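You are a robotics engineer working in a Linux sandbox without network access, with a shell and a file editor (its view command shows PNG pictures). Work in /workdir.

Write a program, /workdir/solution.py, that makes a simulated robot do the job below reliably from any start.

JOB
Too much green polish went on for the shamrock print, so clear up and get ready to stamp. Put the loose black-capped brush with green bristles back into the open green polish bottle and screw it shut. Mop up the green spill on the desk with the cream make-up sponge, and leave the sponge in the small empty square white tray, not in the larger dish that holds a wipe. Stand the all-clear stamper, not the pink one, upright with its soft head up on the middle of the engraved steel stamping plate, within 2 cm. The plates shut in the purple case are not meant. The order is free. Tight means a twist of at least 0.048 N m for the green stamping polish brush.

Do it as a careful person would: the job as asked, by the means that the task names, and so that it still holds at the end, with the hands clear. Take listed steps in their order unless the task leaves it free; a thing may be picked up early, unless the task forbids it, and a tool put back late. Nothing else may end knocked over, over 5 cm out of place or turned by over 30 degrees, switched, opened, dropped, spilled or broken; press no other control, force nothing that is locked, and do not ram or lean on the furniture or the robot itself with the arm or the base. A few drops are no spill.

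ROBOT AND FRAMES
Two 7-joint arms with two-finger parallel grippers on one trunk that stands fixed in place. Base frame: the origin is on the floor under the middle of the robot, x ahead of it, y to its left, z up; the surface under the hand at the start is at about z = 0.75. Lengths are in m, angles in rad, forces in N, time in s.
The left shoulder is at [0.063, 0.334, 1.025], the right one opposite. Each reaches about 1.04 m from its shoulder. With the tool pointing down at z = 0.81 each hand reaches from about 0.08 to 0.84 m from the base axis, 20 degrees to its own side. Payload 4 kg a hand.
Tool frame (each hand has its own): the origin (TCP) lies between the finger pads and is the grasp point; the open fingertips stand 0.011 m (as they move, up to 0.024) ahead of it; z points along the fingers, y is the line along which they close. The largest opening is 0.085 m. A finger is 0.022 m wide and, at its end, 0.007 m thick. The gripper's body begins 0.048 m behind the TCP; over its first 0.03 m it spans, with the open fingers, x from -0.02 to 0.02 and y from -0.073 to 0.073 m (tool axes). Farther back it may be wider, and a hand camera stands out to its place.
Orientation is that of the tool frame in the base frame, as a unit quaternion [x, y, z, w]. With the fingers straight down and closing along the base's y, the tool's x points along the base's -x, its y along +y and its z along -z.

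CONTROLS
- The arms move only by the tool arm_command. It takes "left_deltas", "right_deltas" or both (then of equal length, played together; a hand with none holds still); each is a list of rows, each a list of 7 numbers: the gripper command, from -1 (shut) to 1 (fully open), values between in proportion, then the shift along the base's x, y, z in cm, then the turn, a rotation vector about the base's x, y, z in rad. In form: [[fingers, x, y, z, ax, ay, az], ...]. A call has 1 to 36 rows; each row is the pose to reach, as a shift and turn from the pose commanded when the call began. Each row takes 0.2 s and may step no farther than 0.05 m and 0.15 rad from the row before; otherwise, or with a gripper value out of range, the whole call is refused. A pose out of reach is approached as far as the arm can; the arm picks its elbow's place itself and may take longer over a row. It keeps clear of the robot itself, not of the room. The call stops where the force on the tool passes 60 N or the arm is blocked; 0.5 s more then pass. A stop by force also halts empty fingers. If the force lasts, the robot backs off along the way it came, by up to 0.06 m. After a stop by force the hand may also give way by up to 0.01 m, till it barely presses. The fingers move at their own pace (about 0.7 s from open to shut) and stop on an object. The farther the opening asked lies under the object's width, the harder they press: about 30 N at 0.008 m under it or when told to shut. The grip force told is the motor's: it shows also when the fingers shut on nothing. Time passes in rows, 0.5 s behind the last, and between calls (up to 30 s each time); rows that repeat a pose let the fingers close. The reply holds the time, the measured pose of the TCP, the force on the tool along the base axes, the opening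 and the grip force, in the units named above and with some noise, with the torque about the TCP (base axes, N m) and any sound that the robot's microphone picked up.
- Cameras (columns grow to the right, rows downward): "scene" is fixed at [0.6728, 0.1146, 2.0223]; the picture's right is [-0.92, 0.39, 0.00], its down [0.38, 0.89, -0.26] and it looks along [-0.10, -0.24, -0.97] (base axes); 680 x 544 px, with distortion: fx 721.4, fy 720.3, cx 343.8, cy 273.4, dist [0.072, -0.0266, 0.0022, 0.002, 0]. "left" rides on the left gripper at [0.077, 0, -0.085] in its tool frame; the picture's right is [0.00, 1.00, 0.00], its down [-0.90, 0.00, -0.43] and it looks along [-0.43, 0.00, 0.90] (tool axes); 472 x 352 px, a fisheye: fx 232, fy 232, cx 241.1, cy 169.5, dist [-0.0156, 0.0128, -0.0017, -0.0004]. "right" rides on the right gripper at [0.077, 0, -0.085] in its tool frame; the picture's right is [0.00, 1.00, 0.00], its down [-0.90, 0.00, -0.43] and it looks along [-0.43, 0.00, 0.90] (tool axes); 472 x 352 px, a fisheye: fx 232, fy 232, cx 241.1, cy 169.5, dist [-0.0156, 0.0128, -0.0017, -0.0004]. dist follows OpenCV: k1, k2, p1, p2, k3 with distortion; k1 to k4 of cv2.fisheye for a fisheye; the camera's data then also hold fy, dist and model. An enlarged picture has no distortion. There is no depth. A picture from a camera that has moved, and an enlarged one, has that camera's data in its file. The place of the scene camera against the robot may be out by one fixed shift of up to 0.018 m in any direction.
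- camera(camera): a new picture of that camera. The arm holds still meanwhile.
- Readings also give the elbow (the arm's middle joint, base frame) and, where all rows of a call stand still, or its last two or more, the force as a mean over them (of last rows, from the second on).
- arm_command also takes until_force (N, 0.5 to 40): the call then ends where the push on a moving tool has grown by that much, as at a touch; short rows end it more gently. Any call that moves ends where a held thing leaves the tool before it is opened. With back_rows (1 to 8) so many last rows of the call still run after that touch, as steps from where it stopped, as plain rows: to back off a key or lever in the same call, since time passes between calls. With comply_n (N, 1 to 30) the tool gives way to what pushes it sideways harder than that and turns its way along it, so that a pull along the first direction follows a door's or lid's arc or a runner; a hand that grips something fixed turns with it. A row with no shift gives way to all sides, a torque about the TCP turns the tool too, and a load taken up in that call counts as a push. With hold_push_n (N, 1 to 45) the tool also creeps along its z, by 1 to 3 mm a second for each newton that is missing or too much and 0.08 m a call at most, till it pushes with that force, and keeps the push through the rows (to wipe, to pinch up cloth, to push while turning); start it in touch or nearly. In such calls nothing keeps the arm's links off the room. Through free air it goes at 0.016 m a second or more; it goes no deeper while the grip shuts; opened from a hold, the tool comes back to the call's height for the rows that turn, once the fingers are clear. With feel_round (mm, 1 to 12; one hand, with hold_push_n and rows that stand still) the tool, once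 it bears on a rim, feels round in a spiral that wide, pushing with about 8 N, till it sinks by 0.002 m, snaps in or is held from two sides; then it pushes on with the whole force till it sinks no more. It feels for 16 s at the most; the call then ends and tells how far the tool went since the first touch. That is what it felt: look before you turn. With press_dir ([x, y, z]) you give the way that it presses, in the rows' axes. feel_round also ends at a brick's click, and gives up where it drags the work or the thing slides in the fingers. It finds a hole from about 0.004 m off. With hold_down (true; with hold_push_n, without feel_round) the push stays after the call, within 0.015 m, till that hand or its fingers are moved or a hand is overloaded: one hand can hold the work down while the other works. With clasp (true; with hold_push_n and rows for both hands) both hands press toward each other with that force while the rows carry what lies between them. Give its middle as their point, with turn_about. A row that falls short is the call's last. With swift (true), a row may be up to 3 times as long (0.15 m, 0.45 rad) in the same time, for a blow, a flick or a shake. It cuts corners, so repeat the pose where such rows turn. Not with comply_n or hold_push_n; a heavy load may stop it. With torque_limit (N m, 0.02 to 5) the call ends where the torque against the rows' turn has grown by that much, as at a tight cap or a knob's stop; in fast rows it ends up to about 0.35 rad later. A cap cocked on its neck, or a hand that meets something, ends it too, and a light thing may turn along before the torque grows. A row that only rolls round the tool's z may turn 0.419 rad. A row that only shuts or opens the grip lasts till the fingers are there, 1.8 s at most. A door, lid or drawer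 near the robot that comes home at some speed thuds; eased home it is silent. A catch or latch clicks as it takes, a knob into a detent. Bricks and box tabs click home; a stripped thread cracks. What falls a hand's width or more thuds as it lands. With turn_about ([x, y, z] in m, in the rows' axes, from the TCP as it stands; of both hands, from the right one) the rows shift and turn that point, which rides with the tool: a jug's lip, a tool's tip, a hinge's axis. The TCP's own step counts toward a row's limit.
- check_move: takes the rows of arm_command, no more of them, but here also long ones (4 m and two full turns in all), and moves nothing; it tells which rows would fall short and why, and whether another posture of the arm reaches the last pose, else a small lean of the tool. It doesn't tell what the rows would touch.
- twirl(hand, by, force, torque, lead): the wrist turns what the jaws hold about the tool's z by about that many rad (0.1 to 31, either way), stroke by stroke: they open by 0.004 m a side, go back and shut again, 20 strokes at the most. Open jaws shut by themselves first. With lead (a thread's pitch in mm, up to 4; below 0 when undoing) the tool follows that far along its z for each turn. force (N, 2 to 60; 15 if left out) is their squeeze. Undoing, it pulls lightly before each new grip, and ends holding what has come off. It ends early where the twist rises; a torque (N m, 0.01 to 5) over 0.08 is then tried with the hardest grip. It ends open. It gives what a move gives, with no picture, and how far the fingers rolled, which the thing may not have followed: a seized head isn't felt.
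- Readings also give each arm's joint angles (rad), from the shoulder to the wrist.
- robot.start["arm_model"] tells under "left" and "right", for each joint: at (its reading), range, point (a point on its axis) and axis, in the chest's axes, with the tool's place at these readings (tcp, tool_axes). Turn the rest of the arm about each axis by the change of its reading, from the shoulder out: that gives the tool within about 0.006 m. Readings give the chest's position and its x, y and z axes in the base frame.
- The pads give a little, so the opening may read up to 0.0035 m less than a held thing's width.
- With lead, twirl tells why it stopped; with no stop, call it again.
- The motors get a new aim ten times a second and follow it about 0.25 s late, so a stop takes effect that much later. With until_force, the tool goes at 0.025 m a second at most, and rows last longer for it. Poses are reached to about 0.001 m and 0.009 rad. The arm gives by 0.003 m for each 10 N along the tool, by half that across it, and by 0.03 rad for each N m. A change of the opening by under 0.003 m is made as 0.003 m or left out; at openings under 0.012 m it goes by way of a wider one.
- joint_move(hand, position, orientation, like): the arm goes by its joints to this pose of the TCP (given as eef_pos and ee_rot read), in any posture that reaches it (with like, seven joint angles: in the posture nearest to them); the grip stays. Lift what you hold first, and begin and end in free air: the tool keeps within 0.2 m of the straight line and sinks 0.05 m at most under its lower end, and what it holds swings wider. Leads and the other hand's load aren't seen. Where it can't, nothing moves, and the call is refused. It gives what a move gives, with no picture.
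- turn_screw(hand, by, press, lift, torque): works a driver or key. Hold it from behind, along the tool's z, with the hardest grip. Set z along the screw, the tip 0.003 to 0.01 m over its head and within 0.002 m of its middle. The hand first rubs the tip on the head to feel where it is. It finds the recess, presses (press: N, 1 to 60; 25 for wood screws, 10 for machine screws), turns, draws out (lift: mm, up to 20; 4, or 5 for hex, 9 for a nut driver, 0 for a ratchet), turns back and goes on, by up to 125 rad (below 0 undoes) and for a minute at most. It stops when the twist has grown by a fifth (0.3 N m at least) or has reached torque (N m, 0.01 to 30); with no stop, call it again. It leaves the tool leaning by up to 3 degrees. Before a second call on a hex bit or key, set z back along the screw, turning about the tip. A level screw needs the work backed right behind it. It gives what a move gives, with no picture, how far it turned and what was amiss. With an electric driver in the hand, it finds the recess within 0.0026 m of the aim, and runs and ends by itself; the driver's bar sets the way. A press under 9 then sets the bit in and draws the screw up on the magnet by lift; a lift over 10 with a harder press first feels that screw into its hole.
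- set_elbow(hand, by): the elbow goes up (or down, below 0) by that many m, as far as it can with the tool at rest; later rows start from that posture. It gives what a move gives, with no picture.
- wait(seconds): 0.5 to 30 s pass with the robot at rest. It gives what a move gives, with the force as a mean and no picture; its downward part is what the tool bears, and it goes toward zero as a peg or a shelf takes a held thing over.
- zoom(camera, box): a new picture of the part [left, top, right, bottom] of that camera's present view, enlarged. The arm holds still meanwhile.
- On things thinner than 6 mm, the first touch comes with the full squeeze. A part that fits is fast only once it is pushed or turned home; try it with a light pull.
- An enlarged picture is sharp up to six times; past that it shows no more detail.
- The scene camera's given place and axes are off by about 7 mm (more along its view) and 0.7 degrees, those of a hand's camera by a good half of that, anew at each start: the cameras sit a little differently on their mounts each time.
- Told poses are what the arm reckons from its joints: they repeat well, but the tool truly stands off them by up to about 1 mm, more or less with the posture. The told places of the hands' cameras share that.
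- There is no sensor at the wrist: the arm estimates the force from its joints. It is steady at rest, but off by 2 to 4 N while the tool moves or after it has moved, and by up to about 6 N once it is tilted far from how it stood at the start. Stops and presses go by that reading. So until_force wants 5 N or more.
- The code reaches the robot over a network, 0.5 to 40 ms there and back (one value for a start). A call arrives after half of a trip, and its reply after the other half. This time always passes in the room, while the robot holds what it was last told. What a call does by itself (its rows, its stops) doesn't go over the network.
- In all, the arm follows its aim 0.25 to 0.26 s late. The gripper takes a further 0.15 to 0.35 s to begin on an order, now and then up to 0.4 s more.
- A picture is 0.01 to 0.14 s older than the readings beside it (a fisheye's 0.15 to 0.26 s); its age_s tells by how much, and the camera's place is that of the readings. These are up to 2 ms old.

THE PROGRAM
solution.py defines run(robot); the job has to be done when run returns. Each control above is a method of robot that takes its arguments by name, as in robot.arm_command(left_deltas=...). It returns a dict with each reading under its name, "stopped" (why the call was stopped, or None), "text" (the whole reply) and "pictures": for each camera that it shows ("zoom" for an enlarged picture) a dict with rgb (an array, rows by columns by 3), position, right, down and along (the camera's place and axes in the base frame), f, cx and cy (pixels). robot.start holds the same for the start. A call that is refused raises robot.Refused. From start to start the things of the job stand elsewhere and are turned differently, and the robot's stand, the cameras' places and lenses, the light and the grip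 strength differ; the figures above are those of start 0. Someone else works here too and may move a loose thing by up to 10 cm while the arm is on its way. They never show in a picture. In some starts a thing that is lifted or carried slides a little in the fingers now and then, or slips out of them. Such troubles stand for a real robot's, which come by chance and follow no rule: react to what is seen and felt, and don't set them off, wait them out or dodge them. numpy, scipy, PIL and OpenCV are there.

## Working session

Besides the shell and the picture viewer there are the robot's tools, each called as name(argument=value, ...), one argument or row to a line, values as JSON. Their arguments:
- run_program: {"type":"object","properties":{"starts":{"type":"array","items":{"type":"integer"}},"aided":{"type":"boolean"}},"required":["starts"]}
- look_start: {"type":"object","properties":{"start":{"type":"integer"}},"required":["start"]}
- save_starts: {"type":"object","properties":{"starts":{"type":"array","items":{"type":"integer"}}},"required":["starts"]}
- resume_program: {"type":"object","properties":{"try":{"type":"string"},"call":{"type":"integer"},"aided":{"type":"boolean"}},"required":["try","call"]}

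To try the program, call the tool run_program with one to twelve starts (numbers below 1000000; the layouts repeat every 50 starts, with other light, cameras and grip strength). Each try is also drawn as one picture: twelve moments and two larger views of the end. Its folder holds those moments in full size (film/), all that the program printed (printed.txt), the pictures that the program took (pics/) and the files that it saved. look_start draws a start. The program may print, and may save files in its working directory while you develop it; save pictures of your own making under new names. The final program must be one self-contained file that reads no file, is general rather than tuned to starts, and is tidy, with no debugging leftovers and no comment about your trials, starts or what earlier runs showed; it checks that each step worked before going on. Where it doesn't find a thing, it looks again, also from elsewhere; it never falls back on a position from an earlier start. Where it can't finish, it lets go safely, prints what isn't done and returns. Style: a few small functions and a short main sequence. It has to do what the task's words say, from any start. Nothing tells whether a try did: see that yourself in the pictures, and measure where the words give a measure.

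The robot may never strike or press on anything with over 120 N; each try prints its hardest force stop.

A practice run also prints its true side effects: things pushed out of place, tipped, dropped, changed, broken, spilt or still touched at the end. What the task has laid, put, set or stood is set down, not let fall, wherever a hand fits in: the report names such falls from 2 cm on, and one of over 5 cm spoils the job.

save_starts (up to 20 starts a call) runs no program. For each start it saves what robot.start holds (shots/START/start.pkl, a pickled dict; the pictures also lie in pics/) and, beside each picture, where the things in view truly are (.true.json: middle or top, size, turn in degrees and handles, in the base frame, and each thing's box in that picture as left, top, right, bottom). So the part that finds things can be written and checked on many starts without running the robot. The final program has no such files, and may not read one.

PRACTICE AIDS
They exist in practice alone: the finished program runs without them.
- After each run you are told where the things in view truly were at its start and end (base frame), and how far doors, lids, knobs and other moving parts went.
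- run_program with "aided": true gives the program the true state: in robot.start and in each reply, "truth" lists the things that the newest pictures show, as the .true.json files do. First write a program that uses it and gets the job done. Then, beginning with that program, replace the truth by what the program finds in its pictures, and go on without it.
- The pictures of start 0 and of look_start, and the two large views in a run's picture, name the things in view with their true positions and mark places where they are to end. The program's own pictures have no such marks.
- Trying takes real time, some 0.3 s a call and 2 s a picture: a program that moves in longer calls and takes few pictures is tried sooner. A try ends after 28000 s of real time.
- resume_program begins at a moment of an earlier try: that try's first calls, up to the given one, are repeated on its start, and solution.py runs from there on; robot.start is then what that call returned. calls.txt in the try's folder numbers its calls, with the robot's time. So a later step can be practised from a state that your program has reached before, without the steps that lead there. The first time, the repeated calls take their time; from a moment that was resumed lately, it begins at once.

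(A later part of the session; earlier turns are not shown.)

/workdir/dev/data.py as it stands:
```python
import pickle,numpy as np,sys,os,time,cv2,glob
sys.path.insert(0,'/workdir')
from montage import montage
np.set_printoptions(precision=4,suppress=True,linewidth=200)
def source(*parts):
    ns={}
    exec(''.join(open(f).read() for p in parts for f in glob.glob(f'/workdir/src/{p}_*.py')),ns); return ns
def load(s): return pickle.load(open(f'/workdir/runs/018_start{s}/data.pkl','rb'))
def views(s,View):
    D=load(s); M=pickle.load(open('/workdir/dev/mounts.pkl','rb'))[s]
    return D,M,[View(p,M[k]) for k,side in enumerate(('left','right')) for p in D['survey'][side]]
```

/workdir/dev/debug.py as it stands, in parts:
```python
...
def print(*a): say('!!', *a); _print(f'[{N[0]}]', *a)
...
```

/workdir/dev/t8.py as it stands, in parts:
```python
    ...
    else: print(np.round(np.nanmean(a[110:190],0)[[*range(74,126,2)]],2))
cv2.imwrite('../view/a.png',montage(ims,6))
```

```bash
cd /workdir; cat src/c_find.py
```

```text
# ---------------------------------------------------------------- colours, from 0 to 1

def ramp(value, low, high):
    return np.clip((value - low) / (high - low), 0, 1)


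def green(view):
    r, g, b = blur(view.rgb, 0.7).transpose(2, 0, 1)
    teal = 0.4 * np.maximum(b - r, 0)
    return ramp((g - np.maximum(r, b) - teal) / (g + 25), 0.06, 0.2)


def lightness(view):
    """Brightness as a share of the picture's white."""
    grey = blur(view.rgb.max(axis=2), 1.0)
    return grey / np.percentile(grey, 90)


def black(view):
    return 1 - ramp(lightness(view), 0.18, 0.36)


def tint(view):
    """How much redder, and how much bluer, than the picture's white each pixel is; overexposed ones are neither."""
    rgb = blur(view.rgb, 1.0 if view.fisheye else 2.0)
    r, g, b = np.log(rgb + 10).transpose(2, 0, 1)
    peak = rgb.max(axis=2)
    exposed = peak <= max(252, np.percentile(peak, 5))
    white = exposed & (g >= np.percentile(g[exposed], 60))
    return [(each - np.median(each[white])) * (rgb[..., 2] < 252) for each in (r - g, b - g)]


def cream(view):
    red, blue = tint(view)
    return ramp(red, 0.012, 0.028) * ramp(-red, -0.12, -0.09) * ramp(-blue, 0.002, 0.012) * (lightness(view) > 0.4)


def glare(view):
    return ramp(view.rgb[..., 0], 251, 253)


def coloured(view):
    return ramp(np.hypot(*tint(view)), 0.1, 0.2)


def green_film(view):
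    """Even thin polish on the desk."""
    return ramp(-np.maximum(*tint(view)), 0.015, 0.045)


# ---------------------------------------------------------------- shapes: (colour, corners), front part first

def rings(start, axis, profile):
    """Points of a round thing; `profile` lists (distance along its axis, radius)."""
    circle = np.array([level(a) for a in rad(np.arange(0, 360, 15))]) @ turn(swing_to(-UP, axis)).T
    return np.concatenate([start + along * axis + radius * circle for along, radius in profile])


def cap_points(top, axis):
    return rings(top, axis, [(0.0, 0.007), (0.002, CAP_RADIUS), (CAP_LENGTH, CAP_RADIUS)])


def stem_points(top, axis):
    return rings(top, axis, [(CAP_LENGTH, 0.002), (BRUSH_LENGTH - 0.002, 0.002)])


def lying_brush(pose):
    """pose: x and y of its middle, and the way that the bristles point."""
    axis = level(pose[2])
    top = at_height(pose, MAT + 0.001 + CAP_RADIUS) - axis * BRUSH_LENGTH / 2
    return [(black, cap_points(top, axis)), (green, stem_points(top, axis))]


def hanging_brush(pose):
    """pose: x, y and z of the bristles' tip, and the tilt about x and y."""
    axis = turn([pose[3], pose[4], 0]) @ -UP
    top = pose[:3] - BRUSH_LENGTH * axis
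    return [(None, cap_points(top, axis)), (green, stem_points(top, axis))]


def open_bottle(pose):
    """pose: x, y and z of its foot."""
    profile = [(-0.004, 0.0112), (-0.024, 0.0112), (-0.027, 0.009), (-0.029, 0.004)]
    return [(green, rings(pose, -UP, profile))]


def capped_bottle(pose):
    """pose: x and y, the height of the cap's top above the mat, and the cap's shift in x and y."""
    return [(black, cap_points(cap_top(pose), -UP)), *open_bottle(at_height(pose, MAT))]


def cap_top(bottle):
    return at_height(bottle[:2] + bottle[3:], MAT + bottle[2])


def lying_sponge(pose):
    """pose: x, y and the way of its long side."""
    corners = np.array(list(product((-0.5, 0.5), (-0.5, 0.5), (0, 1)))) * SPONGE_SIZE
    return [(cream, at_height(pose, DESK) + corners @ turn(pose[2] * UP).T)]


def silhouette(view, points):
    """The share of each pixel that the hull of these points covers."""
    hull = cv2.convexHull(np.clip(view.project(points) * 16, -1e5, 1e5).astype(np.int32))
    return cv2.fillConvexPoly(np.zeros(view.rgb.shape[:2], np.uint8), hull, 255, cv2.LINE_AA, 4) / np.float32(255)


def stem_line(views, brush, foot):
    """The hanging brush's tip and axis, from its stem's middle line in two views; `brush` is its rough pose."""
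    around = rings(brush[:3], turn([*brush[3:], 0]) @ UP, [(-0.003, 0.005), (0.026, 0.005)])
    bottle = rings(foot, UP, [(0, 0.013), (0.027, 0.013), (0.035, 0.006)])
    normals, offsets = [], []
    for view in views:
        pixels = np.argwhere(green(view) * silhouette(view, around) - silhouette(view, bottle) > 0.5)[:, ::-1]
        if len(pixels) < 80:
            raise Trouble("the brush can't be seen in the fingers")
        middle, place = pixels.mean(axis=0), view.pose()[0]
        along = np.linalg.svd(pixels - middle, full_matrices=False)[2][0]
        normals.append(np.cross(*view.ground(np.array([middle, middle + 20 * along]), 0) - place))
        offsets.append(normals[-1] @ place)
    axis = np.cross(*normals)
    return np.linalg.solve([*normals, UP], [*offsets, brush[2]]), -np.sign(axis[2]) * axis / np.linalg.norm(axis)


def fit(views, shape, guesses, steps):
    """The pose near the guesses where the shape's parts cover their colours best, and the worst part's cover."""
    maps = [{colour: blur(colour(view), 1.5) for colour, _ in shape(guesses[0]) if colour} for view in views]

    def cover(pose):
        found = []
        for view, colours in zip(views, maps):
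            free = np.ones(view.rgb.shape[:2], np.float32)
            for colour, points in shape(pose):
                part = silhouette(view, points) * free
                free -= part
                if colour:
                    found.append(((part * colours[colour]).sum(), part.sum() + 1))
        return np.array(found)

    def cost(pose):
        return -(cover(pose) @ [1, -0.5]).sum()

    pose = min(guesses, key=cost)
    for size in (1.0, 0.3):
        simplex = pose + size * np.vstack([np.zeros(len(pose)), np.diag(steps)])
        pose = minimize(cost, pose, method="Nelder-Mead",
                        options={"initial_simplex": simplex, "xatol": 2e-4, "fatol": 1, "maxfev": 400}).x
    covered, whole = cover(pose).T
    return pose, (covered / whole).min()


# ---------------------------------------------------------------- finding things

def blobs(views, colour, near, half, z, area, thick=0.001):
    """Middles of a colour's patches at height z that are at least `thick`; full ones of about that area first."""
    step = 0.001
    points = grid(near, half, step, z)
    seen = merged(views, colour, points)
    mask = cv2.morphologyEx((seen > 0.45).astype(np.uint8), cv2.MORPH_CLOSE, np.ones((3, 3)))
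    mask = cv2.morphologyEx(mask, cv2.MORPH_OPEN, np.ones((round(thick / step),) * 2))
    found = []
    for outline in cv2.findContours(mask, cv2.RETR_EXTERNAL, cv2.CHAIN_APPROX_SIMPLE)[0]:
        inside = cv2.fillConvexPoly(np.zeros_like(mask), cv2.convexHull(outline), 1) > 0
        misfit = abs(np.log(inside.sum() * step ** 2 / area))
        if misfit < 1.3:
            found.append((misfit - 3 * seen[inside].mean(), points[inside].mean(axis=0)))
    return [middle for _, middle in sorted(found, key=lambda each: each[0])]


def rims(views, near, half, z, size, corner, angles, least):
    """Poses of pale rims at height z round a rounded rectangle that score `least` or more, the best first."""
    step = 0.0012 if views[0].fisheye else 0.0005
    points = grid(near, half, step, z)
    edges = []
    for view in views:
        dx, dy = np.gradient(view.sample(blur(brightness(view), 0.5 if view.fisheye else 1.0), points), step * 1000)
        dx, dy = np.array([dx, dy]) / np.sqrt(dx ** 2 + dy ** 2 + 0.015 ** 2)
        edges.append([dx, dy, dx ** 2 - dy ** 2, 2 * dx * dy])
    edges = np.nansum(edges, axis=0) / np.maximum(np.isfinite(edges).sum(axis=0), min(3, len(views)))
    local = grid([0, 0], np.hypot(*size) / 2 + 0.005, step, 0)
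    scores = []
    for angle in angles:
        off = outside(local, [0, 0, angle], size, corner)
        nx, ny = np.gradient(off, step)
        ridge, band = -off * np.exp(-(off / 0.0016) ** 2), np.exp(-(off / 0.003) ** 2)
        ridge, band = 0.2 * ridge / np.abs(ridge).sum(), 0.8 * band / band.sum()
        ideal = [ridge * nx, ridge * ny, band * (nx ** 2 - ny ** 2), band * 2 * nx * ny]
        scores.append(sum(cv2.filter2D(seen.astype(np.float32), -1, kernel, borderType=cv2.BORDER_CONSTANT)
                          for seen, kernel in zip(edges, ideal)))
    best, way = np.max(scores, axis=0), np.argmax(scores, axis=0)
    peaks = np.argwhere((best == cv2.dilate(best, np.ones((round(0.04 / step),) * 2))) & (best >= least))
    return [np.r_[points[i, j, :2], angles[way[i, j]]] for i, j in sorted(peaks, key=lambda p: -best[tuple(p)])]


def fitted(views, shape, guess_lists, steps, least=0.55):
    """The shape's poses, one from each list of guesses, that the views bear out."""
    fits = [fit(views, shape, guesses, steps) for guesses in guess_lists[:3]]
    return [pose for pose, cover in fits if cover > least]


def find_sponge(views, near, half):
    """By its colour or, where glare washes that out, by the outline of its top."""
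    patches = blobs(views, cream, near, half, DESK + 0.016, 1.3e-3, thick=0.011)
    if views[0].fisheye:
        return patches
    guesses = [[at_height(patch, way) for way in rad(np.arange(0, 180, 20))] for patch in patches]
    top, angles = DESK + SPONGE_SIZE[2], rad(np.arange(0, 180, 6))
    return (fitted(views, lying_sponge, guesses, [0.003, 0.003, 0.15], least=0.7)
            or [pose for pose in rims(views, near, half, top, SPONGE_SIZE[:2] - 0.001, 0.003, angles, 0.35)
                if merged(views, glare, grid(pose, 0.01, 0.002, top)).mean() > 0.25])


def find_brush(views, near, half):
    stems = blobs(views, green, near, half, MAT + 0.009, 8e-5)
    if views[0].fisheye:
        return stems
    guesses = [[at_height(stem - 0.014 * level(way), way) for way in rad(np.arange(0, 360, 10))] for stem in stems]
    return fitted(views, lying_brush, guesses, [0.002, 0.002, 0.05], least=0.4)


def find_bottle(views, near, half):
    """Poses as for capped_bottle, with a height of 0 where there is no cap."""
    patches = blobs(views, green, near, half, MAT + 0.018, 4e-4)
    if views[0].fisheye:
        return patches
    feet = [grid(patch, 0.008, 0.004, MAT).reshape(-1, 3) for patch in patches]
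    guesses = [[np.r_[foot[:2], CAP_LOOSE, 0, 0] for foot in each] for each in feet]
    capped = [pose for pose in fitted(views, capped_bottle, guesses, [0.002] * 5)
              if pose[2] > MOUTH and np.hypot(*pose[3:]) < 0.008]
    return capped or [np.r_[foot[:2], 0, 0, 0] for foot in fitted(views, open_bottle, feet, [0.002] * 3)]


def find_stamper(views, near, half):
    """The clear stamper's collar is a pale ring, unlike a glass cup's dark one, with no colour below it."""
    def pale_ring(pose):
        points = grid(pose, 0.016, 0.0005, MAT + 0.04)
        light, radius = merged(views, lightness, points), apart(points, pose)
        return light[abs(radius - 0.0145) < 0.0015].mean() > 0.82 * light[radius < 0.01].mean()

    found = rims(views, near, half, MAT + 0.04, (0.0295, 0.0295), 0.01475, [0.0], 0.25 if views[0].fisheye else 0.38)
    return [pose for pose in found
            if pale_ring(pose) and merged(views, coloured, grid(pose, 0.012, 0.001, MAT + 0.01)).mean() < 0.15]


def find_tray(views, near, half):
    """A pale square of the tray's size that isn't the wipe in its larger dish."""
    least, angles = 0.25 if views[0].fisheye else 0.42, rad(np.arange(0, 90, 4))
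    return [pose for pose in rims(views, near, half, DESK + 0.011, (0.058, 0.058), 0.006, angles, least)[:12]
            if np.percentile(merged(views, lightness, grid(pose, 0.02, 0.002, DESK)), 20) > 0.45
            and not rims(views, pose, 0.07, DESK + 0.008, (0.083, 0.083), 0.008, angles, 0.48)]


def find_plate(views, near, half):
    least, angles = 0.3 if views[0].fisheye else 0.4, rad(np.arange(0, 180, 3))
    return rims(views, near, half, PLATE, PLATE_SIZE, 0.004, angles, least)


FINDERS = {"sponge": find_sponge, "brush": find_brush, "bottle": find_bottle,
           "stamper": find_stamper, "tray": find_tray, "plate": find_plate}
```

```bash
cd /workdir; cat src/e_desk.py; cat src/b_view.py
```

```text
# ---------------------------------------------------------------- the desk: what is where, and moving among it

LEANS = rad(np.arange(0, 50, 5))
SIDES = rad([0, 70, -70, 130])      # the hand's headings for a close look, from the way that the arm points
SURVEY = [  # x, the step outward from the hand's lane, z, heading (outward) and lean in degrees
    (0.40, 0.17, 0.95, 0, 0), (0.28, 0.17, 0.95, 0, -10), (0.28, 0, 0.95, 0, -10), (0.38, 0, 0.95, 0, 0),
    (0.48, 0, 0.95, 0, 0), (0.58, 0, 0.95, 0, 0), (0.68, 0, 0.95, 0, 10), (0.80, 0, 0.95, 0, 28),
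    (0.62, -0.06, 0.92, 90, 0), (0.66, -0.03, 0.89, -90, 0), (0.62, -0.03, 0.89, -170, 0)]


class Desk:
    def __init__(self, robot):
        readings = dict(robot.start)
        self.mounts = np.zeros((2, 6))
        self.left = Hand(robot, "left", readings, self.mounts[0])
        self.right = Hand(robot, "right", readings, self.mounts[1])
        self.views = []             # the latest survey
        self.known = {}             # name: pose (x, y, angle or height)
        self.held = None            # name of what the right hand holds
        self.taken_at = None        # the pose in which it took that
        self.bottle_home = None     # where the bottle stood before the screwing
        self.mopped = self.tight = False

    def survey(self):
        """Photograph the work area with both hands, from several sides and heights."""
        self.views = []
        self.right.grip(Hand.OPEN)
        self.right.park()
        for hand, y in ((self.left, 0.0), (self.right, -0.25)):
            for x, aside, z, heading, lean in SURVEY:
                hand.move(np.array([x, y + aside * hand.outward, z]), tool(rad(heading) * hand.outward, rad(lean)))
                self.views.append(hand.picture())
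            hand.park()

    def look(self, point, half, back, height, sides=SIDES):
        """A close view of a point from the right hand, held `back` short of it on the first side within reach."""
        hand = self.right
        poses = ((at_height(point, height) - (back + (height - point[2]) * np.tan(lean)) * level(way), tool(way, lean))
                 for lean in LEANS for way in bearing(point - hand.shoulder) + sides)
        pose = first((pose for pose in poses if hand.reaches(*pose)), "no place to look from")
        if self.held:
            self.carry(*pose)
        else:
            hand.rise(HOVER)
            hand.move(*pose)
        return hand.zoom(point, half)

    def sight(self, name, guess, height):
        """Look closely for a thing about this place, from other sides if need be; gives its pose, or None."""
        half, sides = 0.085 if name == "plate" else 0.055, SIDES
        for _ in range(3):
            views = [self.look(at_height(guess, 0.77), half, back, height, sides) for back in (0.07, 0.0)]
            found = FINDERS[name](views, guess, half + 0.02)
            if not found or apart(found[0], self.right.shoulder) > 1.0:
                sides = np.roll(sides, 1)
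            elif apart(found[0], guess) < 0.025:
                return found[0]
            else:
                guess = found[0]
        return None

    def leads(self, name):
        """Where a thing may be: where it was last seen, then where a survey and a look from above show it."""
        seen = self.known.pop(name, None)
        if seen is not None:
            yield seen
        for fresh in ([False, True] if seen is None else [True]):
            if fresh:
                self.survey()
            guesses = FINDERS[name](self.views, *WORK_AREA)
            for guess in [guess for guess in guesses if apart(guess, self.right.shoulder) < 1.0][:4]:
                self.right.park()
                pose = self.sight(name, guess, HIGH)
                if pose is not None:
                    yield pose
        self.right.park()

    def locate(self, name):
        """A thing's present pose."""
        if self.right.gap < 0.06:
            self.right.rise(HOVER)
            self.right.grip(Hand.OPEN)
        poses = (self.sight(name, lead, HOVER) for lead in self.leads(name))
        self.known[name] = first((pose for pose in poses if pose is not None), f"the {name} can't be found")
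        return self.known[name].copy()

    def note(self, *names):
        """Bring the places of things that may be in the way up to date."""
        for name in names:
            with suppress(Trouble):
                self.locate(name)

    def on_plate(self, points, margin):
        return "plate" in self.known and outside(points, self.known["plate"], PLATE_SIZE) < margin

    def floor(self, point):
        return PLATE if self.on_plate(at_height(point, 0), 0.012) else MAT

    def on_mat(self, points, margin):
        """Which of these points lie on the bare mat, `margin` from its edge, the plate and coloured things."""
        step = 0.002
        area = grid(*WORK_AREA, step, MAT)
        light = merged(self.views, lightness, area)
        mat = cv2.morphologyEx(((light > 0.1) & (light < 0.75)).astype(np.uint8), cv2.MORPH_CLOSE, np.ones((11, 11)))
        _, labels, stats, _ = cv2.connectedComponentsWithStats(mat)
        mat = (labels == 1 + stats[1:, cv2.CC_STAT_AREA].argmax()) & (merged(self.views, coloured, area) < 0.5)
        mat &= np.logical_not(self.on_plate(area, 0.002))
        depth = cv2.distanceTransform(mat.astype(np.uint8), cv2.DIST_L2, 5) * step
        cells = np.clip(np.round((points - area[0, 0]) / step).astype(int)[..., :2], 0, len(area) - 1)
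        return depth[cells[..., 0], cells[..., 1]] > margin

    def free_spots(self, near, name):
        """Places on the mat with room for a thing, the nearest first."""
        radius = BULK[name][0]
        spots = grid(near, 0.3, 0.015, MAT).reshape(-1, 3)
        spots = spots[self.on_mat(spots, radius + 0.012)]
        spots = [spot for spot in spots if self.room(spot[None], radius, name) > 0.035]
        return sorted(spots, key=lambda spot: apart(spot, near))

    def room(self, middles, radii, but):
        """The least room between these balls and the known things, but for the one named and the one held."""
        gaps = [np.hypot(np.maximum(apart(middles, self.known[name]) - radius, 0),
                         np.maximum(middles[:, 2] - top, 0)) - radii
                for name, (radius, top) in BULK.items() if name in self.known and name not in (but, self.held)]
        return np.min(gaps) if gaps else 1.0

    def fits(self, pos, rot, gap, name, margin=0.006):
        """Whether the right hand can take up this pose at a thing without touching others."""
        return self.right.reaches(pos, rot) and self.room(*hand_balls(pos, rot, gap), name) > margin

    def take(self, name, pos, rot, wide, narrow, width):
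        """Come down on a thing with the gap `wide` and close to `narrow`; the fingers have to read about `width`."""
        hand = self.right
        hand.rise(HOVER)
        hand.move(at_height(pos, HOVER), rot)
        hand.grip(wide)
        hand.move(at_height(pos, min(pos[2] + 0.045, HOVER)), rot, step=0.015)
        if hand.lower(pos) > 0.003:
            raise Trouble(f"the fingers met something above the {name}")
        self.held, self.taken_at, hand.slipped = name, (pos, rot), False
        if abs(hand.grip(narrow) - width) > 0.005 or not hand.holds():
            raise Trouble(f"the fingers missed the {name}")

    def carry(self, pos, rot):
        """Take the held thing to a pose, round whatever stands in its way."""
        hand, start = self.right, (self.right.pos, self.right.rot)

        def room(pose):
            below = pose[0] - UP * (self.taken_at[0][2] - MAT)
            return min(self.room(*hand_balls(*pose, hand.read("opening")), self.held),
                       self.room(below[None] - 0.004 * UP + BULK[self.held][0] * UP, BULK[self.held][0], self.held),
                       1.0 if hand.reaches(*pose) else -0.001)

        def worth(route):
            legs = list(zip([start, *route], route))
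            tightest = min(room(pose) for leg in legs for pose in hand.between(*leg, 0.015))
            return 30 * min(tightest, 0.015) - sum(apart(a[0], b[0]) for a, b in legs)

        path = hand.between(start, (pos, rot), 0.01)
        middle, halfway = path[len(path) // 2]
        routes = [[(pos, rot)]]
        if min(map(room, path)) < 0.015:
            routes += [[(via, halfway), (pos, rot)] for via in grid(middle, 0.12, 0.03, middle[2]).reshape(-1, 3)]
        for pose in max(routes, key=worth):
            hand.move(*pose, step=0.015)

    def set_down(self, z, gap):
        """Lower the held thing till it stands or the TCP is at z, let go and draw back."""
        self.right.lower(at_height(self.right.pos, z))
        self.release(gap)

    def release(self, gap):
        self.known[self.held][:2] = self.right.pos[:2]
        self.right.grip(gap)
        self.held = None
        self.right.rise(HOVER)

    def put_back(self):
        """Lower the held thing where it was taken or, failing that, where it is."""
        hand, (pos, rot) = self.right, self.taken_at
        with suppress(Trouble):
            if apart(hand.pos, pos) > 0.005:
                hand.rise(HOVER + 0.02 if self.held == "brush" else pos[2] + 0.015)
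                self.carry(at_height(pos, min(hand.pos[2], HOVER)), rot)
        if hand.holds():
            hand.lower(at_height(hand.pos, pos[2]))

    def let_go(self):
        """Put down what may still be held, and clear the desk of both hands."""
        if self.held:
            if self.right.holds():
                self.put_back()
            self.release(max(self.right.read("opening"), 0.02) + 0.016)
        self.right.park()
        self.left.park()

# ---------------------------------------------------------------- pictures

class View:
    """A hand camera's picture. `mount` is that camera's shared correction (shift and turn)."""

    def __init__(self, picture, mount):
        self.picture, self.mount = picture, mount
        self.rgb = picture["rgb"].astype(np.float32)
        self.fisheye = picture.get("model") == "fisheye"
        self.middle = np.array([picture["cx"], picture["cy"]])

    def pose(self):
        axes = np.stack([self.picture[name] for name in ("right", "down", "along")], axis=1)
        return self.picture["position"] + axes @ self.mount[:3], axes @ turn(self.mount[3:])

    def project(self, points):
        place, axes = self.pose()
        local = (np.asarray(points) - place) @ axes
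        off = np.maximum(np.hypot(local[..., 0], local[..., 1]), 1e-9)
        angle = np.arctan2(off, local[..., 2])
        if self.fisheye:
            radius = angle * np.polyval([*self.picture["dist"][::-1], 1.0], angle ** 2)
        else:
            radius = np.tan(np.minimum(angle, 1.5))
        return self.middle + local[..., :2] * (self.picture["f"] * radius / off)[..., None]

    def ground(self, pixels, z):
        """Where the rays through these pixels meet the height z."""
        flat = (pixels - self.middle) / self.picture["f"]
        if self.fisheye:
            flat = cv2.fisheye.undistortPoints(flat[None], np.eye(3), np.array(self.picture["dist"]))[0]
        place, axes = self.pose()
        rays = np.c_[flat, np.ones(len(flat))] @ axes.T
        return place + rays * (z - place[2]) / rays[:, 2:]

    def sample(self, image, points):
        """The image's values at a grid of points; NaN off the picture, at the lens's edge and near the fingers."""
        pixels = self.project(points).astype(np.float32)
        values = cv2.remap(image, pixels, None, cv2.INTER_LINEAR, borderValue=np.nan)
        if self.fisheye:
            off = pixels - self.middle
            values[(np.hypot(off[..., 0], off[..., 1]) > 225) | (off[..., 1] > 22)] = np.nan
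        return values


def blur(image, sigma):
    return cv2.GaussianBlur(image, (0, 0), sigma)


def brightness(view):
    return np.log(view.rgb.mean(axis=2) + 10)


def merged(views, colour, points):
    """The views' median of a colour at these points."""
    layers = np.ma.masked_invalid([view.sample(colour(view), points) for view in views])
    return np.ma.median(layers, axis=0).filled(0).astype(np.float32)


def pattern_matches(views):
    """Pairs of pixels, in two views each, that show the same bit of the mat's pattern."""
    step = 0.001
    points = grid(*MAT_AREA, step, MAT)
    tops = [view.sample(brightness(view), points) for view in views]
    tops = [blur(top, 1.2) - blur(top, 4) for top in tops]
    matches = []
    for (a, top_a), (b, top_b) in combinations(zip(views, tops), 2):
        both = cv2.erode(np.isfinite(top_a + top_b).astype(np.uint8), np.ones((9, 9)))
        one, other = (np.clip(128 + 400 * np.nan_to_num(top), 0, 255).astype(np.uint8) for top in (top_a, top_b))
        here = cv2.goodFeaturesToTrack(one, 80, 0.15, 12, mask=both, blockSize=7)
        if here is None:
            continue
        there = cv2.calcOpticalFlowPyrLK(one, other, here, None, maxLevel=2)[0]
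        back = cv2.calcOpticalFlowPyrLK(other, one, there, None, maxLevel=2)[0]
        good = np.linalg.norm(back - here, axis=2)[:, 0] < 0.3
        if good.sum() >= 8:
            here, there = (points[0, 0] + step * np.pad(p[good, 0, ::-1], ((0, 0), (0, 1))) for p in (here, there))
            matches.append((a, a.project(here), b, b.project(there)))
    return matches


def calibrate(views, mounts):
    """Correct the cameras' mounts in place, so that all views agree on the mat's pattern."""
    def misfit(values, matches):
        mounts[:] = values.reshape(mounts.shape)
        gaps = [(a.ground(here, MAT) - b.ground(there, MAT))[:, :2].ravel() for a, here, b, there in matches]
        return np.concatenate([*gaps, 0.02 * values])

    for scale in (0.001, 0.0004):
        best = least_squares(misfit, mounts.flatten(), args=(pattern_matches(views),),
                             loss="cauchy", f_scale=scale, x_scale=0.005, ftol=1e-4)
        mounts[:] = best.x.reshape(mounts.shape)
```

View /workdir/runs/051_start40/film.png

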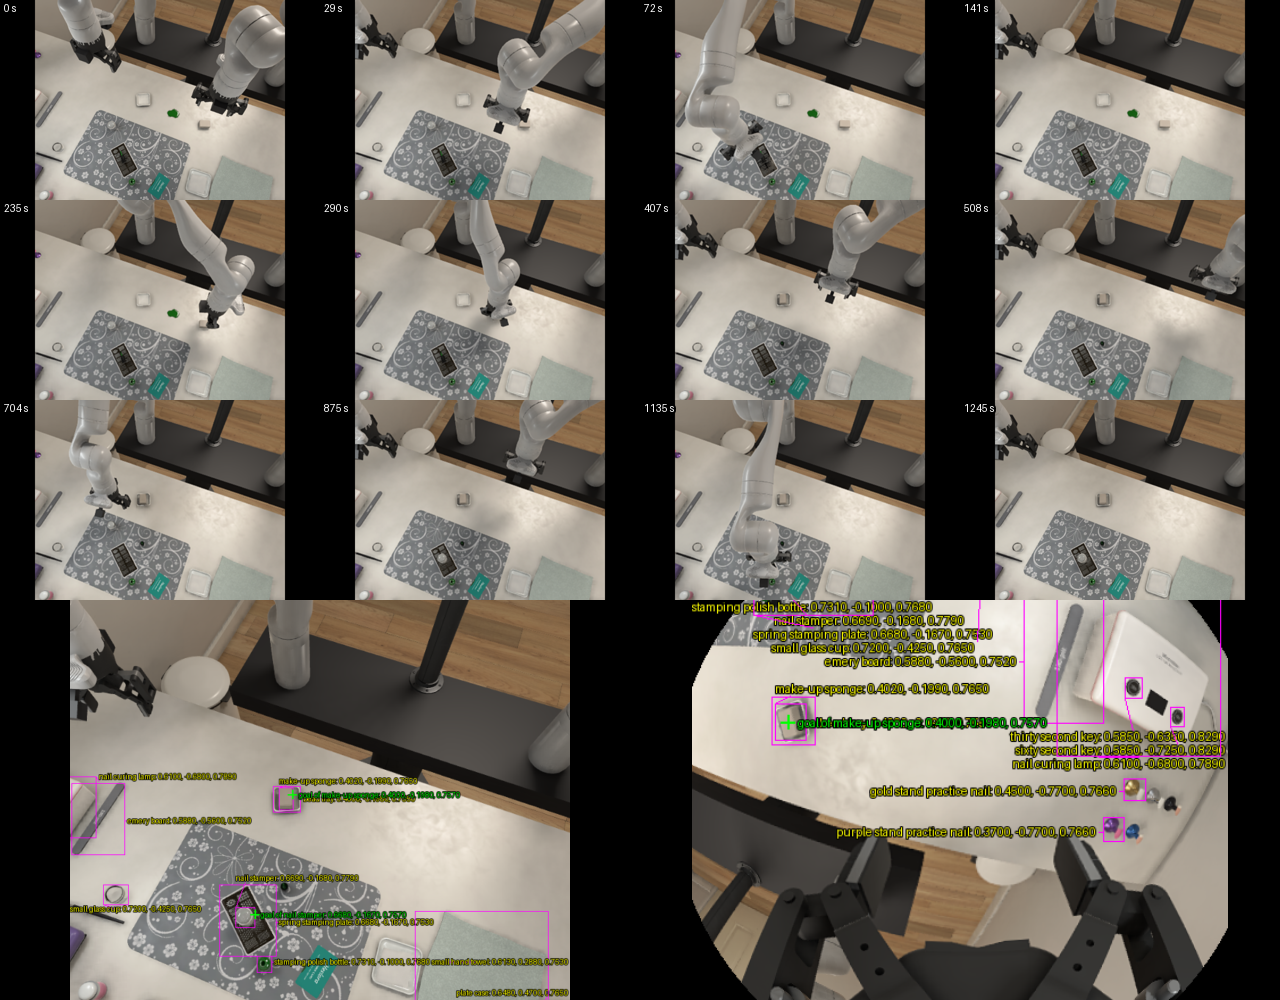

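```bash
cd /workdir; cat src/f_jobs.py; cat dev/lg.py; head -c 600 runs/051_start40/pics/011_left.json; ls runs/051_start40/pics/*.png | wc -l
```

```text
# ---------------------------------------------------------------- the spill

SPONGE_GRIP = DESK + 0.032      # height of the TCP when the held sponge just rests on the desk


def spill_marks(desk, spill):
    """Points of the desk about the spill that are still green; it counts as clean when three views show none."""
    points = grid(spill, 0.05, 0.0005, DESK)
    for back, up in ((0.075, 0.04), (0.055, 0.04), (0.065, 0.06)):
        view = desk.look(spill, 0.055, back, SPONGE_GRIP + up)
        marks = (view.sample(green_film(view), points) > 0.5).astype(np.uint8)
        marks = cv2.morphologyEx(marks, cv2.MORPH_OPEN, np.ones((2, 2))) > 0
        if marks.any():
            break
    return points[marks]


def dab(desk, marks, rot):
    """Press the sponge on the marks, on as many at a time as it covers."""
    way, marks = bearing(rot[:, 0]), marks[::1 + len(marks) // 600]
    for _ in range(3):
        covers = [outside(marks, [*mark[:2], way], SPONGE_SIZE[:2] - 0.006) < 0 for mark in marks]
        under = max(covers, key=np.sum)
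        spot = marks[under].mean(axis=0)
        desk.carry(at_height(spot, SPONGE_GRIP + 0.012), rot)
        desk.right.lower(at_height(spot, SPONGE_GRIP - 0.004), force=9)
        desk.right.call("wait", seconds=1.5)
        desk.right.rise(SPONGE_GRIP + 0.012)
        marks = marks[~under]
        if not len(marks):
            break


def take_sponge(desk):
    """Grip the sponge lightly across its width; gives the hand's lean."""
    sponge = desk.locate("sponge")
    pos = at_height(sponge, SPONGE_GRIP)
    ways = sorted(sponge[2] + rad([0, 180]), key=lambda way: abs(wrap(way - 0.5)))
    way, lean = first(((way, lean * sign) for lean in LEANS[:7] for way in ways for sign in (1, -1)
                       if desk.fits(pos, tool(way, lean * sign), 0.05, "sponge")), "no way to grip the sponge")
    desk.take("sponge", pos, tool(way, lean), 0.05, 0.02, 0.021)
    desk.right.rise(SPONGE_GRIP + 0.02)
    return lean


def sponge_in_tray(desk):
    tray = desk.locate("tray")
    corners = lying_sponge(desk.locate("sponge"))[0][1]
    return outside(corners, tray, (0.06, 0.06)).max() < 0


def mop_spill(desk):
    if desk.mopped and sponge_in_tray(desk):
        return
    tray = desk.locate("tray")
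    if "spill" not in desk.known:
        desk.known["spill"] = first(blobs(desk.views, green, *WORK_AREA, DESK, 1.3e-3), "the spill can't be found")
    spill = at_height(desk.known["spill"], DESK)
    lean = take_sponge(desk)
    for _ in range(8):
        marks = spill_marks(desk, spill)
        if not len(marks):
            desk.mopped = True
            break
        dab(desk, marks, tool(bearing(spill - desk.right.shoulder), lean))
    view = desk.look(at_height(tray, DESK), 0.06, 0.07, SPONGE_GRIP + 0.04)
    tray = desk.known["tray"] = first(find_tray([view], tray, 0.06), "the tray is gone from its place")
    pos = at_height(tray, SPONGE_GRIP + 0.02)
    ways = sorted(tray[2] + rad([0, 90, 180, 270]), key=lambda way: abs(wrap(way - 0.5)))
    desk.carry(pos, first((tool(way, lean) for way in ways if desk.right.reaches(pos, tool(way, lean))),
                          "the tray is out of reach"))
    desk.set_down(SPONGE_GRIP + 0.001, 0.036)
    if not sponge_in_tray(desk):
        raise Trouble("the sponge doesn't lie in the tray")
    if not desk.mopped:
        raise Trouble("some polish is still on the desk")


# ---------------------------------------------------------------- the brush and the bottle

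SLANT = rad(55)     # gripped at this lean, the brush hangs straight when the hand leans 35 degrees the other way
TIP_SEATED = MAT + CAP_LOOSE - BRUSH_LENGTH
CAP_GRIP = 0.061    # the TCP above the bottle's foot while it turns the cap


def slanted_grip(desk, brush):
    """The hand's pose for taking the lying brush by its cap from behind."""
    pos = at_height(brush, desk.floor(brush) + 0.0245) - (BRUSH_LENGTH / 2 + 0.002) * level(brush[2])
    return pos, tool(brush[2], SLANT)


def turn_brush(desk, brush):
    """Lay the brush on the mat with its bristles pointing away from the robot."""
    def grip(pose, flip, lean):
        cap = at_height(pose, 0) - (BRUSH_LENGTH - CAP_LENGTH) / 2 * level(pose[2])
        height = desk.floor(pose) + 0.0255 + 0.011 * abs(np.sin(lean))
        return cap + height * UP - np.tan(lean) * 0.018 * level(pose[2] + flip), tool(pose[2] + flip, lean)

    grips = [(flip, lean * sign) for lean in LEANS[:8] for flip in (0, np.pi) for sign in (1, -1)
             if desk.fits(*grip(brush, flip, lean * sign), 0.036, "brush")][:4]
    goals = (np.r_[spot[:2], way] for spot in desk.free_spots(brush, "brush") for way in rad([-30, 0, 30, -55, 60]))
    goal, how = first(((goal, how) for goal in goals for how in grips
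                       if desk.fits(*grip(goal, *how), 0.036, "brush") and abs(wrap(goal[2] + how[0] - 0.5)) < 2.6
                       and all(desk.fits(*slanted_grip(desk, goal + [0, 0, off]), 0.036, "brush", margin=0.012)
                               for off in (0, -0.15, 0.15))), "no place to turn the brush")
    desk.take("brush", *grip(brush, *how), 0.036, 0, 0.0158)
    pos, rot = grip(goal, *how)
    desk.right.rise(pos[2] + 0.012)
    desk.carry(pos + 0.012 * UP, rot)
    desk.set_down(pos[2], 0.032)
    desk.known["brush"] = goal


def take_brush(desk):
    """Grip the brush at a slant; gives its tip and axis in the tool's frame."""
    for _ in range(3):
        brush = desk.locate("brush")
        pos, rot = slanted_grip(desk, brush)
        if desk.fits(pos, rot, 0.036, "brush"):
            desk.take("brush", pos, rot, 0.036, 0, 0.0158)
            tip = at_height(brush, desk.floor(brush) + CAP_RADIUS) + BRUSH_LENGTH / 2 * level(brush[2])
            return (tip - pos) @ rot, level(brush[2]) @ rot
        turn_brush(desk, brush)
    raise Trouble("the brush won't lie so that it can be taken")


def insertion_poses(desk, mouth, tip):
    """The right hand's axes for hanging the brush in the bottle, and the left hand's pose for a view across that."""
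    def in_sight(way):
        return desk.room(mouth - 0.02 * UP + np.outer([0.04, 0.06, 0.08], level(way) + 0.4 * UP), 0.012, "bottle") > 0

    for way, side in product(rad([-140, 175, -120, 155, -100, -70]), rad([110, 90, 130, 70, 150])):
        rot = tool(way, SLANT - np.pi / 2)
        watch = at_height(mouth + 0.25 * level(side), 0.885), tool(side + np.pi, rad(60))
        wrist = watch[0] - Hand.WRIST * watch[1][:, 2]
        if (abs(np.sin(way - side)) > 0.7 and in_sight(way) and in_sight(side) and wrist[0] > 0.28
                and desk.left.reaches(*watch) and desk.left.reaches(watch[0] + 0.1 * UP, watch[1])
                and all(desk.fits(mouth + up * UP - rot @ tip, rot, 0.036, "bottle") for up in (-0.026, 0.085))):
            return rot, watch
    raise Trouble("no way to bring the brush to the bottle")


def see_brush_and_bottle(desk, mouth, tip, axis):
    """Both cameras' measure of the bottle's mouth, and of the held brush's tip and axis in the tool's frame."""
    hand = desk.right
    views = [each.zoom(mouth + 0.003 * UP, 0.045) for each in (hand, desk.left)]
    foot, cover = fit(views, open_bottle, list(grid(mouth, 0.012, 0.006, MAT).reshape(-1, 3)), [0.002] * 3)
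    if cover < 0.55:
        raise Trouble("the bottle is gone from its place")
    guesses = []
    for swing, along, across in product(rad(np.arange(-24, 25, 6)), (-0.004, 0, 0.004), (-0.003, 0, 0.003)):
        rot = hand.rot @ turn([0, swing, 0])
        point = hand.pos + rot @ (tip + along * axis + across * np.cross(axis, [0, 1, 0]))
        guesses.append(np.r_[point, swing_to(-UP, rot @ axis)[:2]])
    brush, _ = fit(views, lambda pose: [(None, open_bottle(foot)[0][1]), *hanging_brush(pose)], guesses,
                   [0.001, 0.001, 0.002, 0.05, 0.05])
    tip, axis = stem_line(views, brush, foot)
    if apart(tip, brush) > 0.005 or axis[2] > -0.8:
        raise Trouble("the brush hangs askew in the fingers")
    return at_height(foot, MAT + MOUTH), (tip - hand.pos) @ hand.rot, axis @ hand.rot


def dip_brush(desk, mouth, tip, axis):
    """Line the hanging brush up with the bottle by sight and lower it in; gives its tip in the tool's frame."""
    hand = desk.right
    for _ in range(8):
        mouth, tip, axis = see_brush_and_bottle(desk, mouth, tip, axis)
        desk.known["bottle"][:2] = mouth[:2]
        off, tilt = hand.pos + hand.rot @ tip - mouth, swing_to(hand.rot @ axis, -UP)
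        if apart(off, [0, 0]) < 0.0012 and off[2] < 0.014 and np.linalg.norm(tilt) < rad(4):
            if hand.lower(at_height(mouth, TIP_SEATED - 0.002) - hand.rot @ tip, force=6) < 0.018:
                return tip
            hand.rise(mouth[2] + 0.01 - (hand.rot @ tip)[2], step=0.005)
        else:
            rot = turn(tilt * 0.7 * (np.linalg.norm(tilt) > rad(3))) @ hand.rot
            hand.move(mouth + 0.01 * UP - rot @ tip, rot, step=0.008)
    raise Trouble("the brush won't go into the bottle")


def insert_brush(desk):
    hand = desk.right
    tip, axis = take_brush(desk)
    mouth = at_height(desk.known["bottle"], MAT + MOUTH)
    rot, watch = insertion_poses(desk, mouth, tip)
    way = bearing(hand.rot[:, 0])
    hand.rise(HOVER + 0.015)
    hand.move(hand.pos - 0.1 * level(way), tool(way, rad(20)), step=0.015)      # righted, the wrist turns freely
    hand.move(mouth + 0.028 * UP - rot @ tip, rot, step=0.015)
    desk.left.move(watch[0] + 0.1 * UP, watch[1])
    desk.left.move(*watch)
    tip = dip_brush(desk, mouth, tip, axis)
    for _ in range(3):      # the cap may rest on the neck's rim; from here on the bottle would cling to it
        if (hand.pos + hand.rot @ tip)[2] > TIP_SEATED + 0.0015:
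            hand.play([STILL] * 3, hold_push_n=6, feel_round=4, press_dir=[0, 0, -1])
    desk.release(0.036)
    del desk.known["brush"]
    desk.left.move(watch[0] + 0.1 * UP)
    desk.left.park()
    hand.unfold()


def shift_upright(desk, name, goal, z, width):
    """Move a round thing upright to `goal`, with the TCP at z above its foot."""
    start = desk.known[name]
    ends = [at_height(point, desk.floor(point) + z) for point in (start, goal)]
    outward = bearing(max(ends, key=lambda end: apart(end, desk.right.shoulder)) - desk.right.shoulder)
    way, lean = first(((way, lean) for lean in LEANS for way in outward + rad([0, 25, -25, 50, -50, 90, -90])
                       if all(desk.fits(end, tool(way, lean), width + 0.02, name) for end in ends)),
                      f"no way to grip the {name}")
    rot, back = tool(way, lean), 0.01 * np.tan(lean) * level(way)
    desk.take(name, ends[0] - back, rot, width + 0.02, 0, width)
    desk.right.rise(PLATE + z + 0.015, step=0.005)
    desk.carry(at_height(goal, PLATE + z + 0.015) - back, rot)
    desk.set_down(ends[1][2] - 0.0005, width + 0.016)


def can_twist_at(desk, point, margin):
    pos = at_height(point, HOVER)
    return (desk.right.reaches(pos + margin * level(bearing(pos - desk.right.shoulder)), tool(0))
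            and all(desk.fits(at_height(point, MAT + CAP_GRIP), tool(way), 0.03, "bottle") for way in range(6)))


def wound_back(desk, bottle):
    """The hand's axes at the start of a stroke."""
    return tool(bearing(at_height(bottle, 0) - desk.right.shoulder) + rad(130))


def feel_cap(desk, bottle):
    """The height of the cap's top above the mat, felt with the shut fingers."""
    hand, lowest = desk.right, CAP_SHUT - 0.006
    hand.move(at_height(bottle, HOVER), wound_back(desk, bottle))
    hand.grip(0)
    height = lowest + hand.lower(at_height(bottle, MAT + lowest + Hand.FINGERTIPS), force=6)
    hand.rise(HOVER)
    if height < lowest + 0.001:
        raise Trouble("the fingers missed the cap")
    return height


def twist_cap(desk, bottle, anchor):
    """One stroke clockwise, pressing down so that the mat holds the bottle; it is steered back to `anchor`."""
    hand = desk.right
    desk.take("bottle", at_height(cap_top(bottle), MAT + CAP_GRIP), wound_back(desk, bottle), 0.032, 0, 0.0158)
    steer = np.clip(at_height(anchor - bottle, 0), -0.008, 0.008)
    rows = [(steer * min(row / 30, 1), -0.14 * np.clip(row - 2, 0, 32) * UP) for row in range(36)]
    stopped = hand.play(rows, hold_push_n=23)
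    desk.release(0.032)
    if stopped:
        raise Trouble(stopped)


def screw_shut(desk):
    """Turn until the cap is down and a stroke ends against the stop, with the bottle turning along on the mat."""
    anchor = bottle = desk.locate("bottle")
    height = feel_cap(desk, bottle)
    for _ in range(8):
        twist_cap(desk, bottle, anchor)
        bottle = desk.locate("bottle")
        before, height = height, feel_cap(desk, bottle)
        if np.hypot(*bottle[3:]) > 0.002:
            raise Trouble("the cap is jammed to one side of the neck")
        if height < CAP_SHUT + 0.002 and before - height < 0.0008:
            return
    raise Trouble("the cap won't screw down")


def close_bottle(desk):
    bottle = desk.locate("bottle")
    if not bottle[2]:
        desk.note("plate", "stamper")
        insert_brush(desk)
        bottle = desk.locate("bottle")
        if not bottle[2]:
            raise Trouble("the brush isn't in the bottle")
    if not desk.tight:
        if desk.bottle_home is None:
            desk.bottle_home = bottle
        if not can_twist_at(desk, bottle, 0.005):
            spots = (spot for spot in desk.free_spots(bottle, "bottle") if can_twist_at(desk, spot, 0.025))
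            shift_upright(desk, "bottle", first(spots, "no place to screw the bottle shut"), 0.03, 0.026)
        screw_shut(desk)
        desk.tight = True
    if desk.bottle_home is not None and apart(desk.known["bottle"], desk.bottle_home) > 0.015:
        shift_upright(desk, "bottle", desk.bottle_home, 0.03, 0.026)
        if apart(desk.locate("bottle"), desk.bottle_home) > 0.015:
            raise Trouble("the bottle isn't back in its place")
    desk.bottle_home = None


# ---------------------------------------------------------------- the stamper

def stand_stamper(desk):
    for _ in range(3):
        plate = desk.locate("plate")
        if apart(desk.locate("stamper"), plate) < 0.008:
            return
        if desk.room(at_height(plate, PLATE)[None], BULK["stamper"][0], "stamper") < 0:
            raise Trouble("something else lies on the middle of the plate")
        shift_upright(desk, "stamper", plate, 0.032, 0.032)
    raise Trouble("the stamper won't stay on the middle of the plate")


# ---------------------------------------------------------------- the job

def get_bearings(desk):
    for hand in (desk.left, desk.right):
        hand.unfold()
        hand.park()
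    desk.survey()
    calibrate(desk.views, desk.mounts)


def attempt(desk, step):
    """Run a step; after trouble, let go safely and try again. Gives what went wrong last, or None."""
    trouble = None
    for _ in range(4):
        try:
            if trouble or desk.held:
                desk.let_go()
                desk.right.unfold()
            step(desk)
            return None
        except Trouble as error:
            trouble = str(error)
            print(f"{step.__name__}: {trouble}")
    return trouble


def run(robot):
    desk = Desk(robot)
    if attempt(desk, get_bearings):
        print("Nothing is done: the desk couldn't be looked over.")
        return
    desk.note("plate", "stamper", "bottle", "brush")
    for _ in range(2):      # the second round looks everything over and puts right what is amiss
        troubles = {"mopping up and leaving the sponge in the tray": attempt(desk, mop_spill),
                    "shutting the polish": attempt(desk, close_bottle),
                    "standing the stamper on the plate": attempt(desk, stand_stamper)}
    attempt(desk, Desk.let_go)
    for job, trouble in troubles.items():
        if trouble:
            print(f"Not done: {job} ({trouble}).")
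from data import *
import warnings; warnings.simplefilter('ignore')
G=source('a','b','c'); globals().update(G)
def log(run): return pickle.load(open(glob.glob(f'/workdir/runs/{run}*/log.pkl')[0],'rb'))
def V(e): return [View(p,m) for p,m in (e[2] if e[0]!='insert' else e[1])]
def draw(v,shape,pose,c=(0,0,255),half=110,gamma=1.0,size=310):
    im=(255*(v.rgb/255)**gamma).astype(np.uint8)[...,::-1].copy()
    for col,p in shape(pose):
        uv=v.project(p); cv2.polylines(im,[cv2.convexHull((uv*16).astype(np.int32))],True,c,1,cv2.LINE_AA,4)
    m=np.concatenate([v.project(p) for _,p in shape(pose)]).mean(0)
    return cv2.resize(cv2.getRectSubPix(im,(2*half,2*half),tuple(m)),(size,size))
def show(ims,cols,labels=None,name='a'): cv2.imwrite(f'/workdir/view/{name}.png',montage(ims,cols,labels))
{"position": [0.4775, 0.1696, 1.0352], "right": [0.0011, -1.0, -0.0009], "down": [-0.9017, -0.0013, 0.4323], "along": [-0.4323, 0.0003, -0.9017], "f": 232.0, "cx": 241.1, "cy": 169.5, "fy": 232.0, "dist": [-0.0156, 0.0128, -0.0017, -0.0004], "model": "fisheye", "age_s": 0.176}309
```

```bash
cd /workdir; ls runs/051_start40/film; python - <<'E'
import cv2,glob,numpy as np
fs=sorted(glob.glob('runs/051_start40/film/*.png'))
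ims=[]
for f in fs[:12]:
    im=cv2.imread(f); print(f,im.shape)
    c=im[330:544,150:400]
    c=cv2.resize(c,None,fx=1.6,fy=1.6,interpolation=cv2.INTER_CUBIC)
    cv2.putText(c,f.split('/')[-1],(5,20),0,0.6,(0,0,255),2)
    ims.append(c)
cv2.imwrite('view/a.png',np.vstack([np.hstack(ims[i:i+4]) for i in range(0,12,4)]))
E
grep -n "" runs/051_start40/calls.txt | sed -n 60,260p | cut -c1-120 | awk '{print}' | head -150
```

```text
00_0s.png
01_29s.png
02_72s.png
03_141s.png
04_235s.png
05_290s.png
06_407s.png
07_508s.png
08_704s.png
09_875s.png
10_1135s.png
11_1245s.png
runs/051_start40/film/00_0s.png (400, 640, 3)
runs/051_start40/film/01_29s.png (400, 640, 3)
runs/051_start40/film/02_72s.png (400, 640, 3)
runs/051_start40/film/03_141s.png (400, 640, 3)
runs/051_start40/film/04_235s.png (400, 640, 3)
runs/051_start40/film/05_290s.png (400, 640, 3)
runs/051_start40/film/06_407s.png (400, 640, 3)
runs/051_start40/film/07_508s.png (400, 640, 3)
runs/051_start40/film/08_704s.png (400, 640, 3)
runs/051_start40/film/09_875s.png (400, 640, 3)
runs/051_start40/film/10_1135s.png (400, 640, 3)
runs/051_start40/film/11_1245s.png (400, 640, 3)
60:60 123.6 s arm_command
61:61 123.6 s zoom
62:62 124.8 s arm_command
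63:63 124.8 s zoom
64:64 140.6 s arm_command
65:65 142.5 s arm_command
66:66 142.5 s zoom
67:67 143.7 s arm_command
68:68 143.7 s zoom
69:69 145.2 s arm_command
70:70 145.3 s zoom
71:71 146.4 s arm_command
72:72 146.4 s zoom
73:73 152.4 s arm_command
74:74 155.4 s arm_command
75:75 155.5 s zoom
76:76 156.6 s arm_command
77:77 156.7 s zoom
78:78 160.1 s arm_command
79:79 160.1 s zoom
80:80 161.3 s arm_command
81:81 161.3 s zoom
82:82 169.6 s arm_command
83:83 171.9 s arm_command
84:84 172.0 s zoom
85:85 173.1 s arm_command
86:86 173.2 s zoom
87:87 175.9 s arm_command
88:88 175.9 s zoom
89:89 177.1 s arm_command
90:90 177.1 s zoom
91:91 195.3 s arm_command
92:92 197.6 s arm_command
93:93 197.7 s zoom
94:94 198.8 s arm_command
95:95 198.8 s zoom
96:96 203.8 s arm_command
97:97 203.8 s zoom
98:98 204.9 s arm_command
99:99 205.0 s zoom
100:100 222.3 s arm_command
101:101 225.6 s arm_command
102:102 225.7 s zoom
103:103 226.8 s arm_command
104:104 226.8 s zoom
105:105 229.0 s arm_command
106:106 229.0 s zoom
107:107 230.2 s arm_command
108:108 230.2 s zoom
109:109 233.5 s arm_command
110:110 235.0 s arm_command
111:111 236.1 s arm_command
112:112 238.7 s arm_command
113:113 241.0 s arm_command
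114:114 241.9 s arm_command
115:115 245.5 s arm_command
116:116 245.5 s zoom
117:117 247.6 s arm_command
118:118 249.2 s arm_command
119:119 251.2 s wait
120:120 252.1 s arm_command
121:121 253.3 s arm_command
122:122 254.9 s arm_command
123:123 256.9 s wait
124:124 257.8 s arm_command
125:125 259.2 s arm_command
126:126 260.7 s arm_command
127:127 262.8 s wait
128:128 263.7 s arm_command
129:129 265.6 s arm_command
130:130 265.7 s zoom
131:131 267.8 s arm_command
132:132 269.3 s arm_command
133:133 271.4 s wait
134:134 272.3 s arm_command
135:135 273.7 s arm_command
136:136 275.2 s arm_command
137:137 277.2 s wait
138:138 278.2 s arm_command
139:139 279.7 s arm_command
140:140 281.2 s arm_command
141:141 283.3 s wait
142:142 284.2 s arm_command
143:143 286.2 s arm_command
144:144 286.2 s zoom
145:145 288.2 s arm_command
146:146 289.8 s arm_command
147:147 291.8 s wait
148:148 292.7 s arm_command
149:149 294.6 s arm_command
150:150 294.7 s zoom
151:151 296.7 s arm_command
152:152 298.2 s arm_command
153:153 300.3 s wait
154:154 301.2 s arm_command
155:155 303.2 s arm_command
156:156 303.2 s zoom
157:157 304.4 s arm_command
158:158 304.4 s zoom
159:159 305.6 s arm_command
160:160 305.7 s zoom
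161:161 308.5 s arm_command
162:162 308.5 s zoom
163:163 314.0 s arm_command
164:164 315.5 s arm_command
165:165 316.8 s arm_command
166:166 318.4 s arm_command
167:167 320.5 s arm_command
168:168 321.7 s arm_command
169:169 321.7 s zoom
170:170 322.8 s arm_command
171:171 322.9 s zoom
172:172 326.8 s arm_command
173:173 326.8 s zoom
174:174 328.0 s arm_command
175:175 328.0 s zoom
176:176 330.7 s arm_command
177:177 330.7 s zoom
178:178 332.0 s arm_command
179:179 332.1 s zoom
180:180 336.6 s arm_command
181:181 336.6 s zoom
182:182 337.8 s arm_command
183:183 337.8 s zoom
184:184 346.8 s arm_command
185:185 346.9 s zoom
186:186 348.0 s arm_command
187:187 348.0 s zoom
188:188 349.5 s arm_command
189:189 349.6 s zoom
190:190 350.7 s arm_command
191:191 350.7 s zoom
192:192 359.1 s arm_command
193:193 360.8 s arm_command
194:194 361.9 s arm_command
195:195 364.7 s arm_command
196:196 366.2 s arm_command
197:197 367.2 s arm_command
198:198 370.9 s arm_command
199:199 372.1 s arm_command
200:200 373.2 s arm_command
201:201 374.5 s arm_command
202:202 376.0 s arm_command
203:203 377.8 s arm_command
204:204 379.9 s arm_command
205:205 379.9 s zoom
206:206 381.1 s arm_command
207:207 381.1 s zoom
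208:208 385.5 s arm_command
209:209 385.5 s zoom
```

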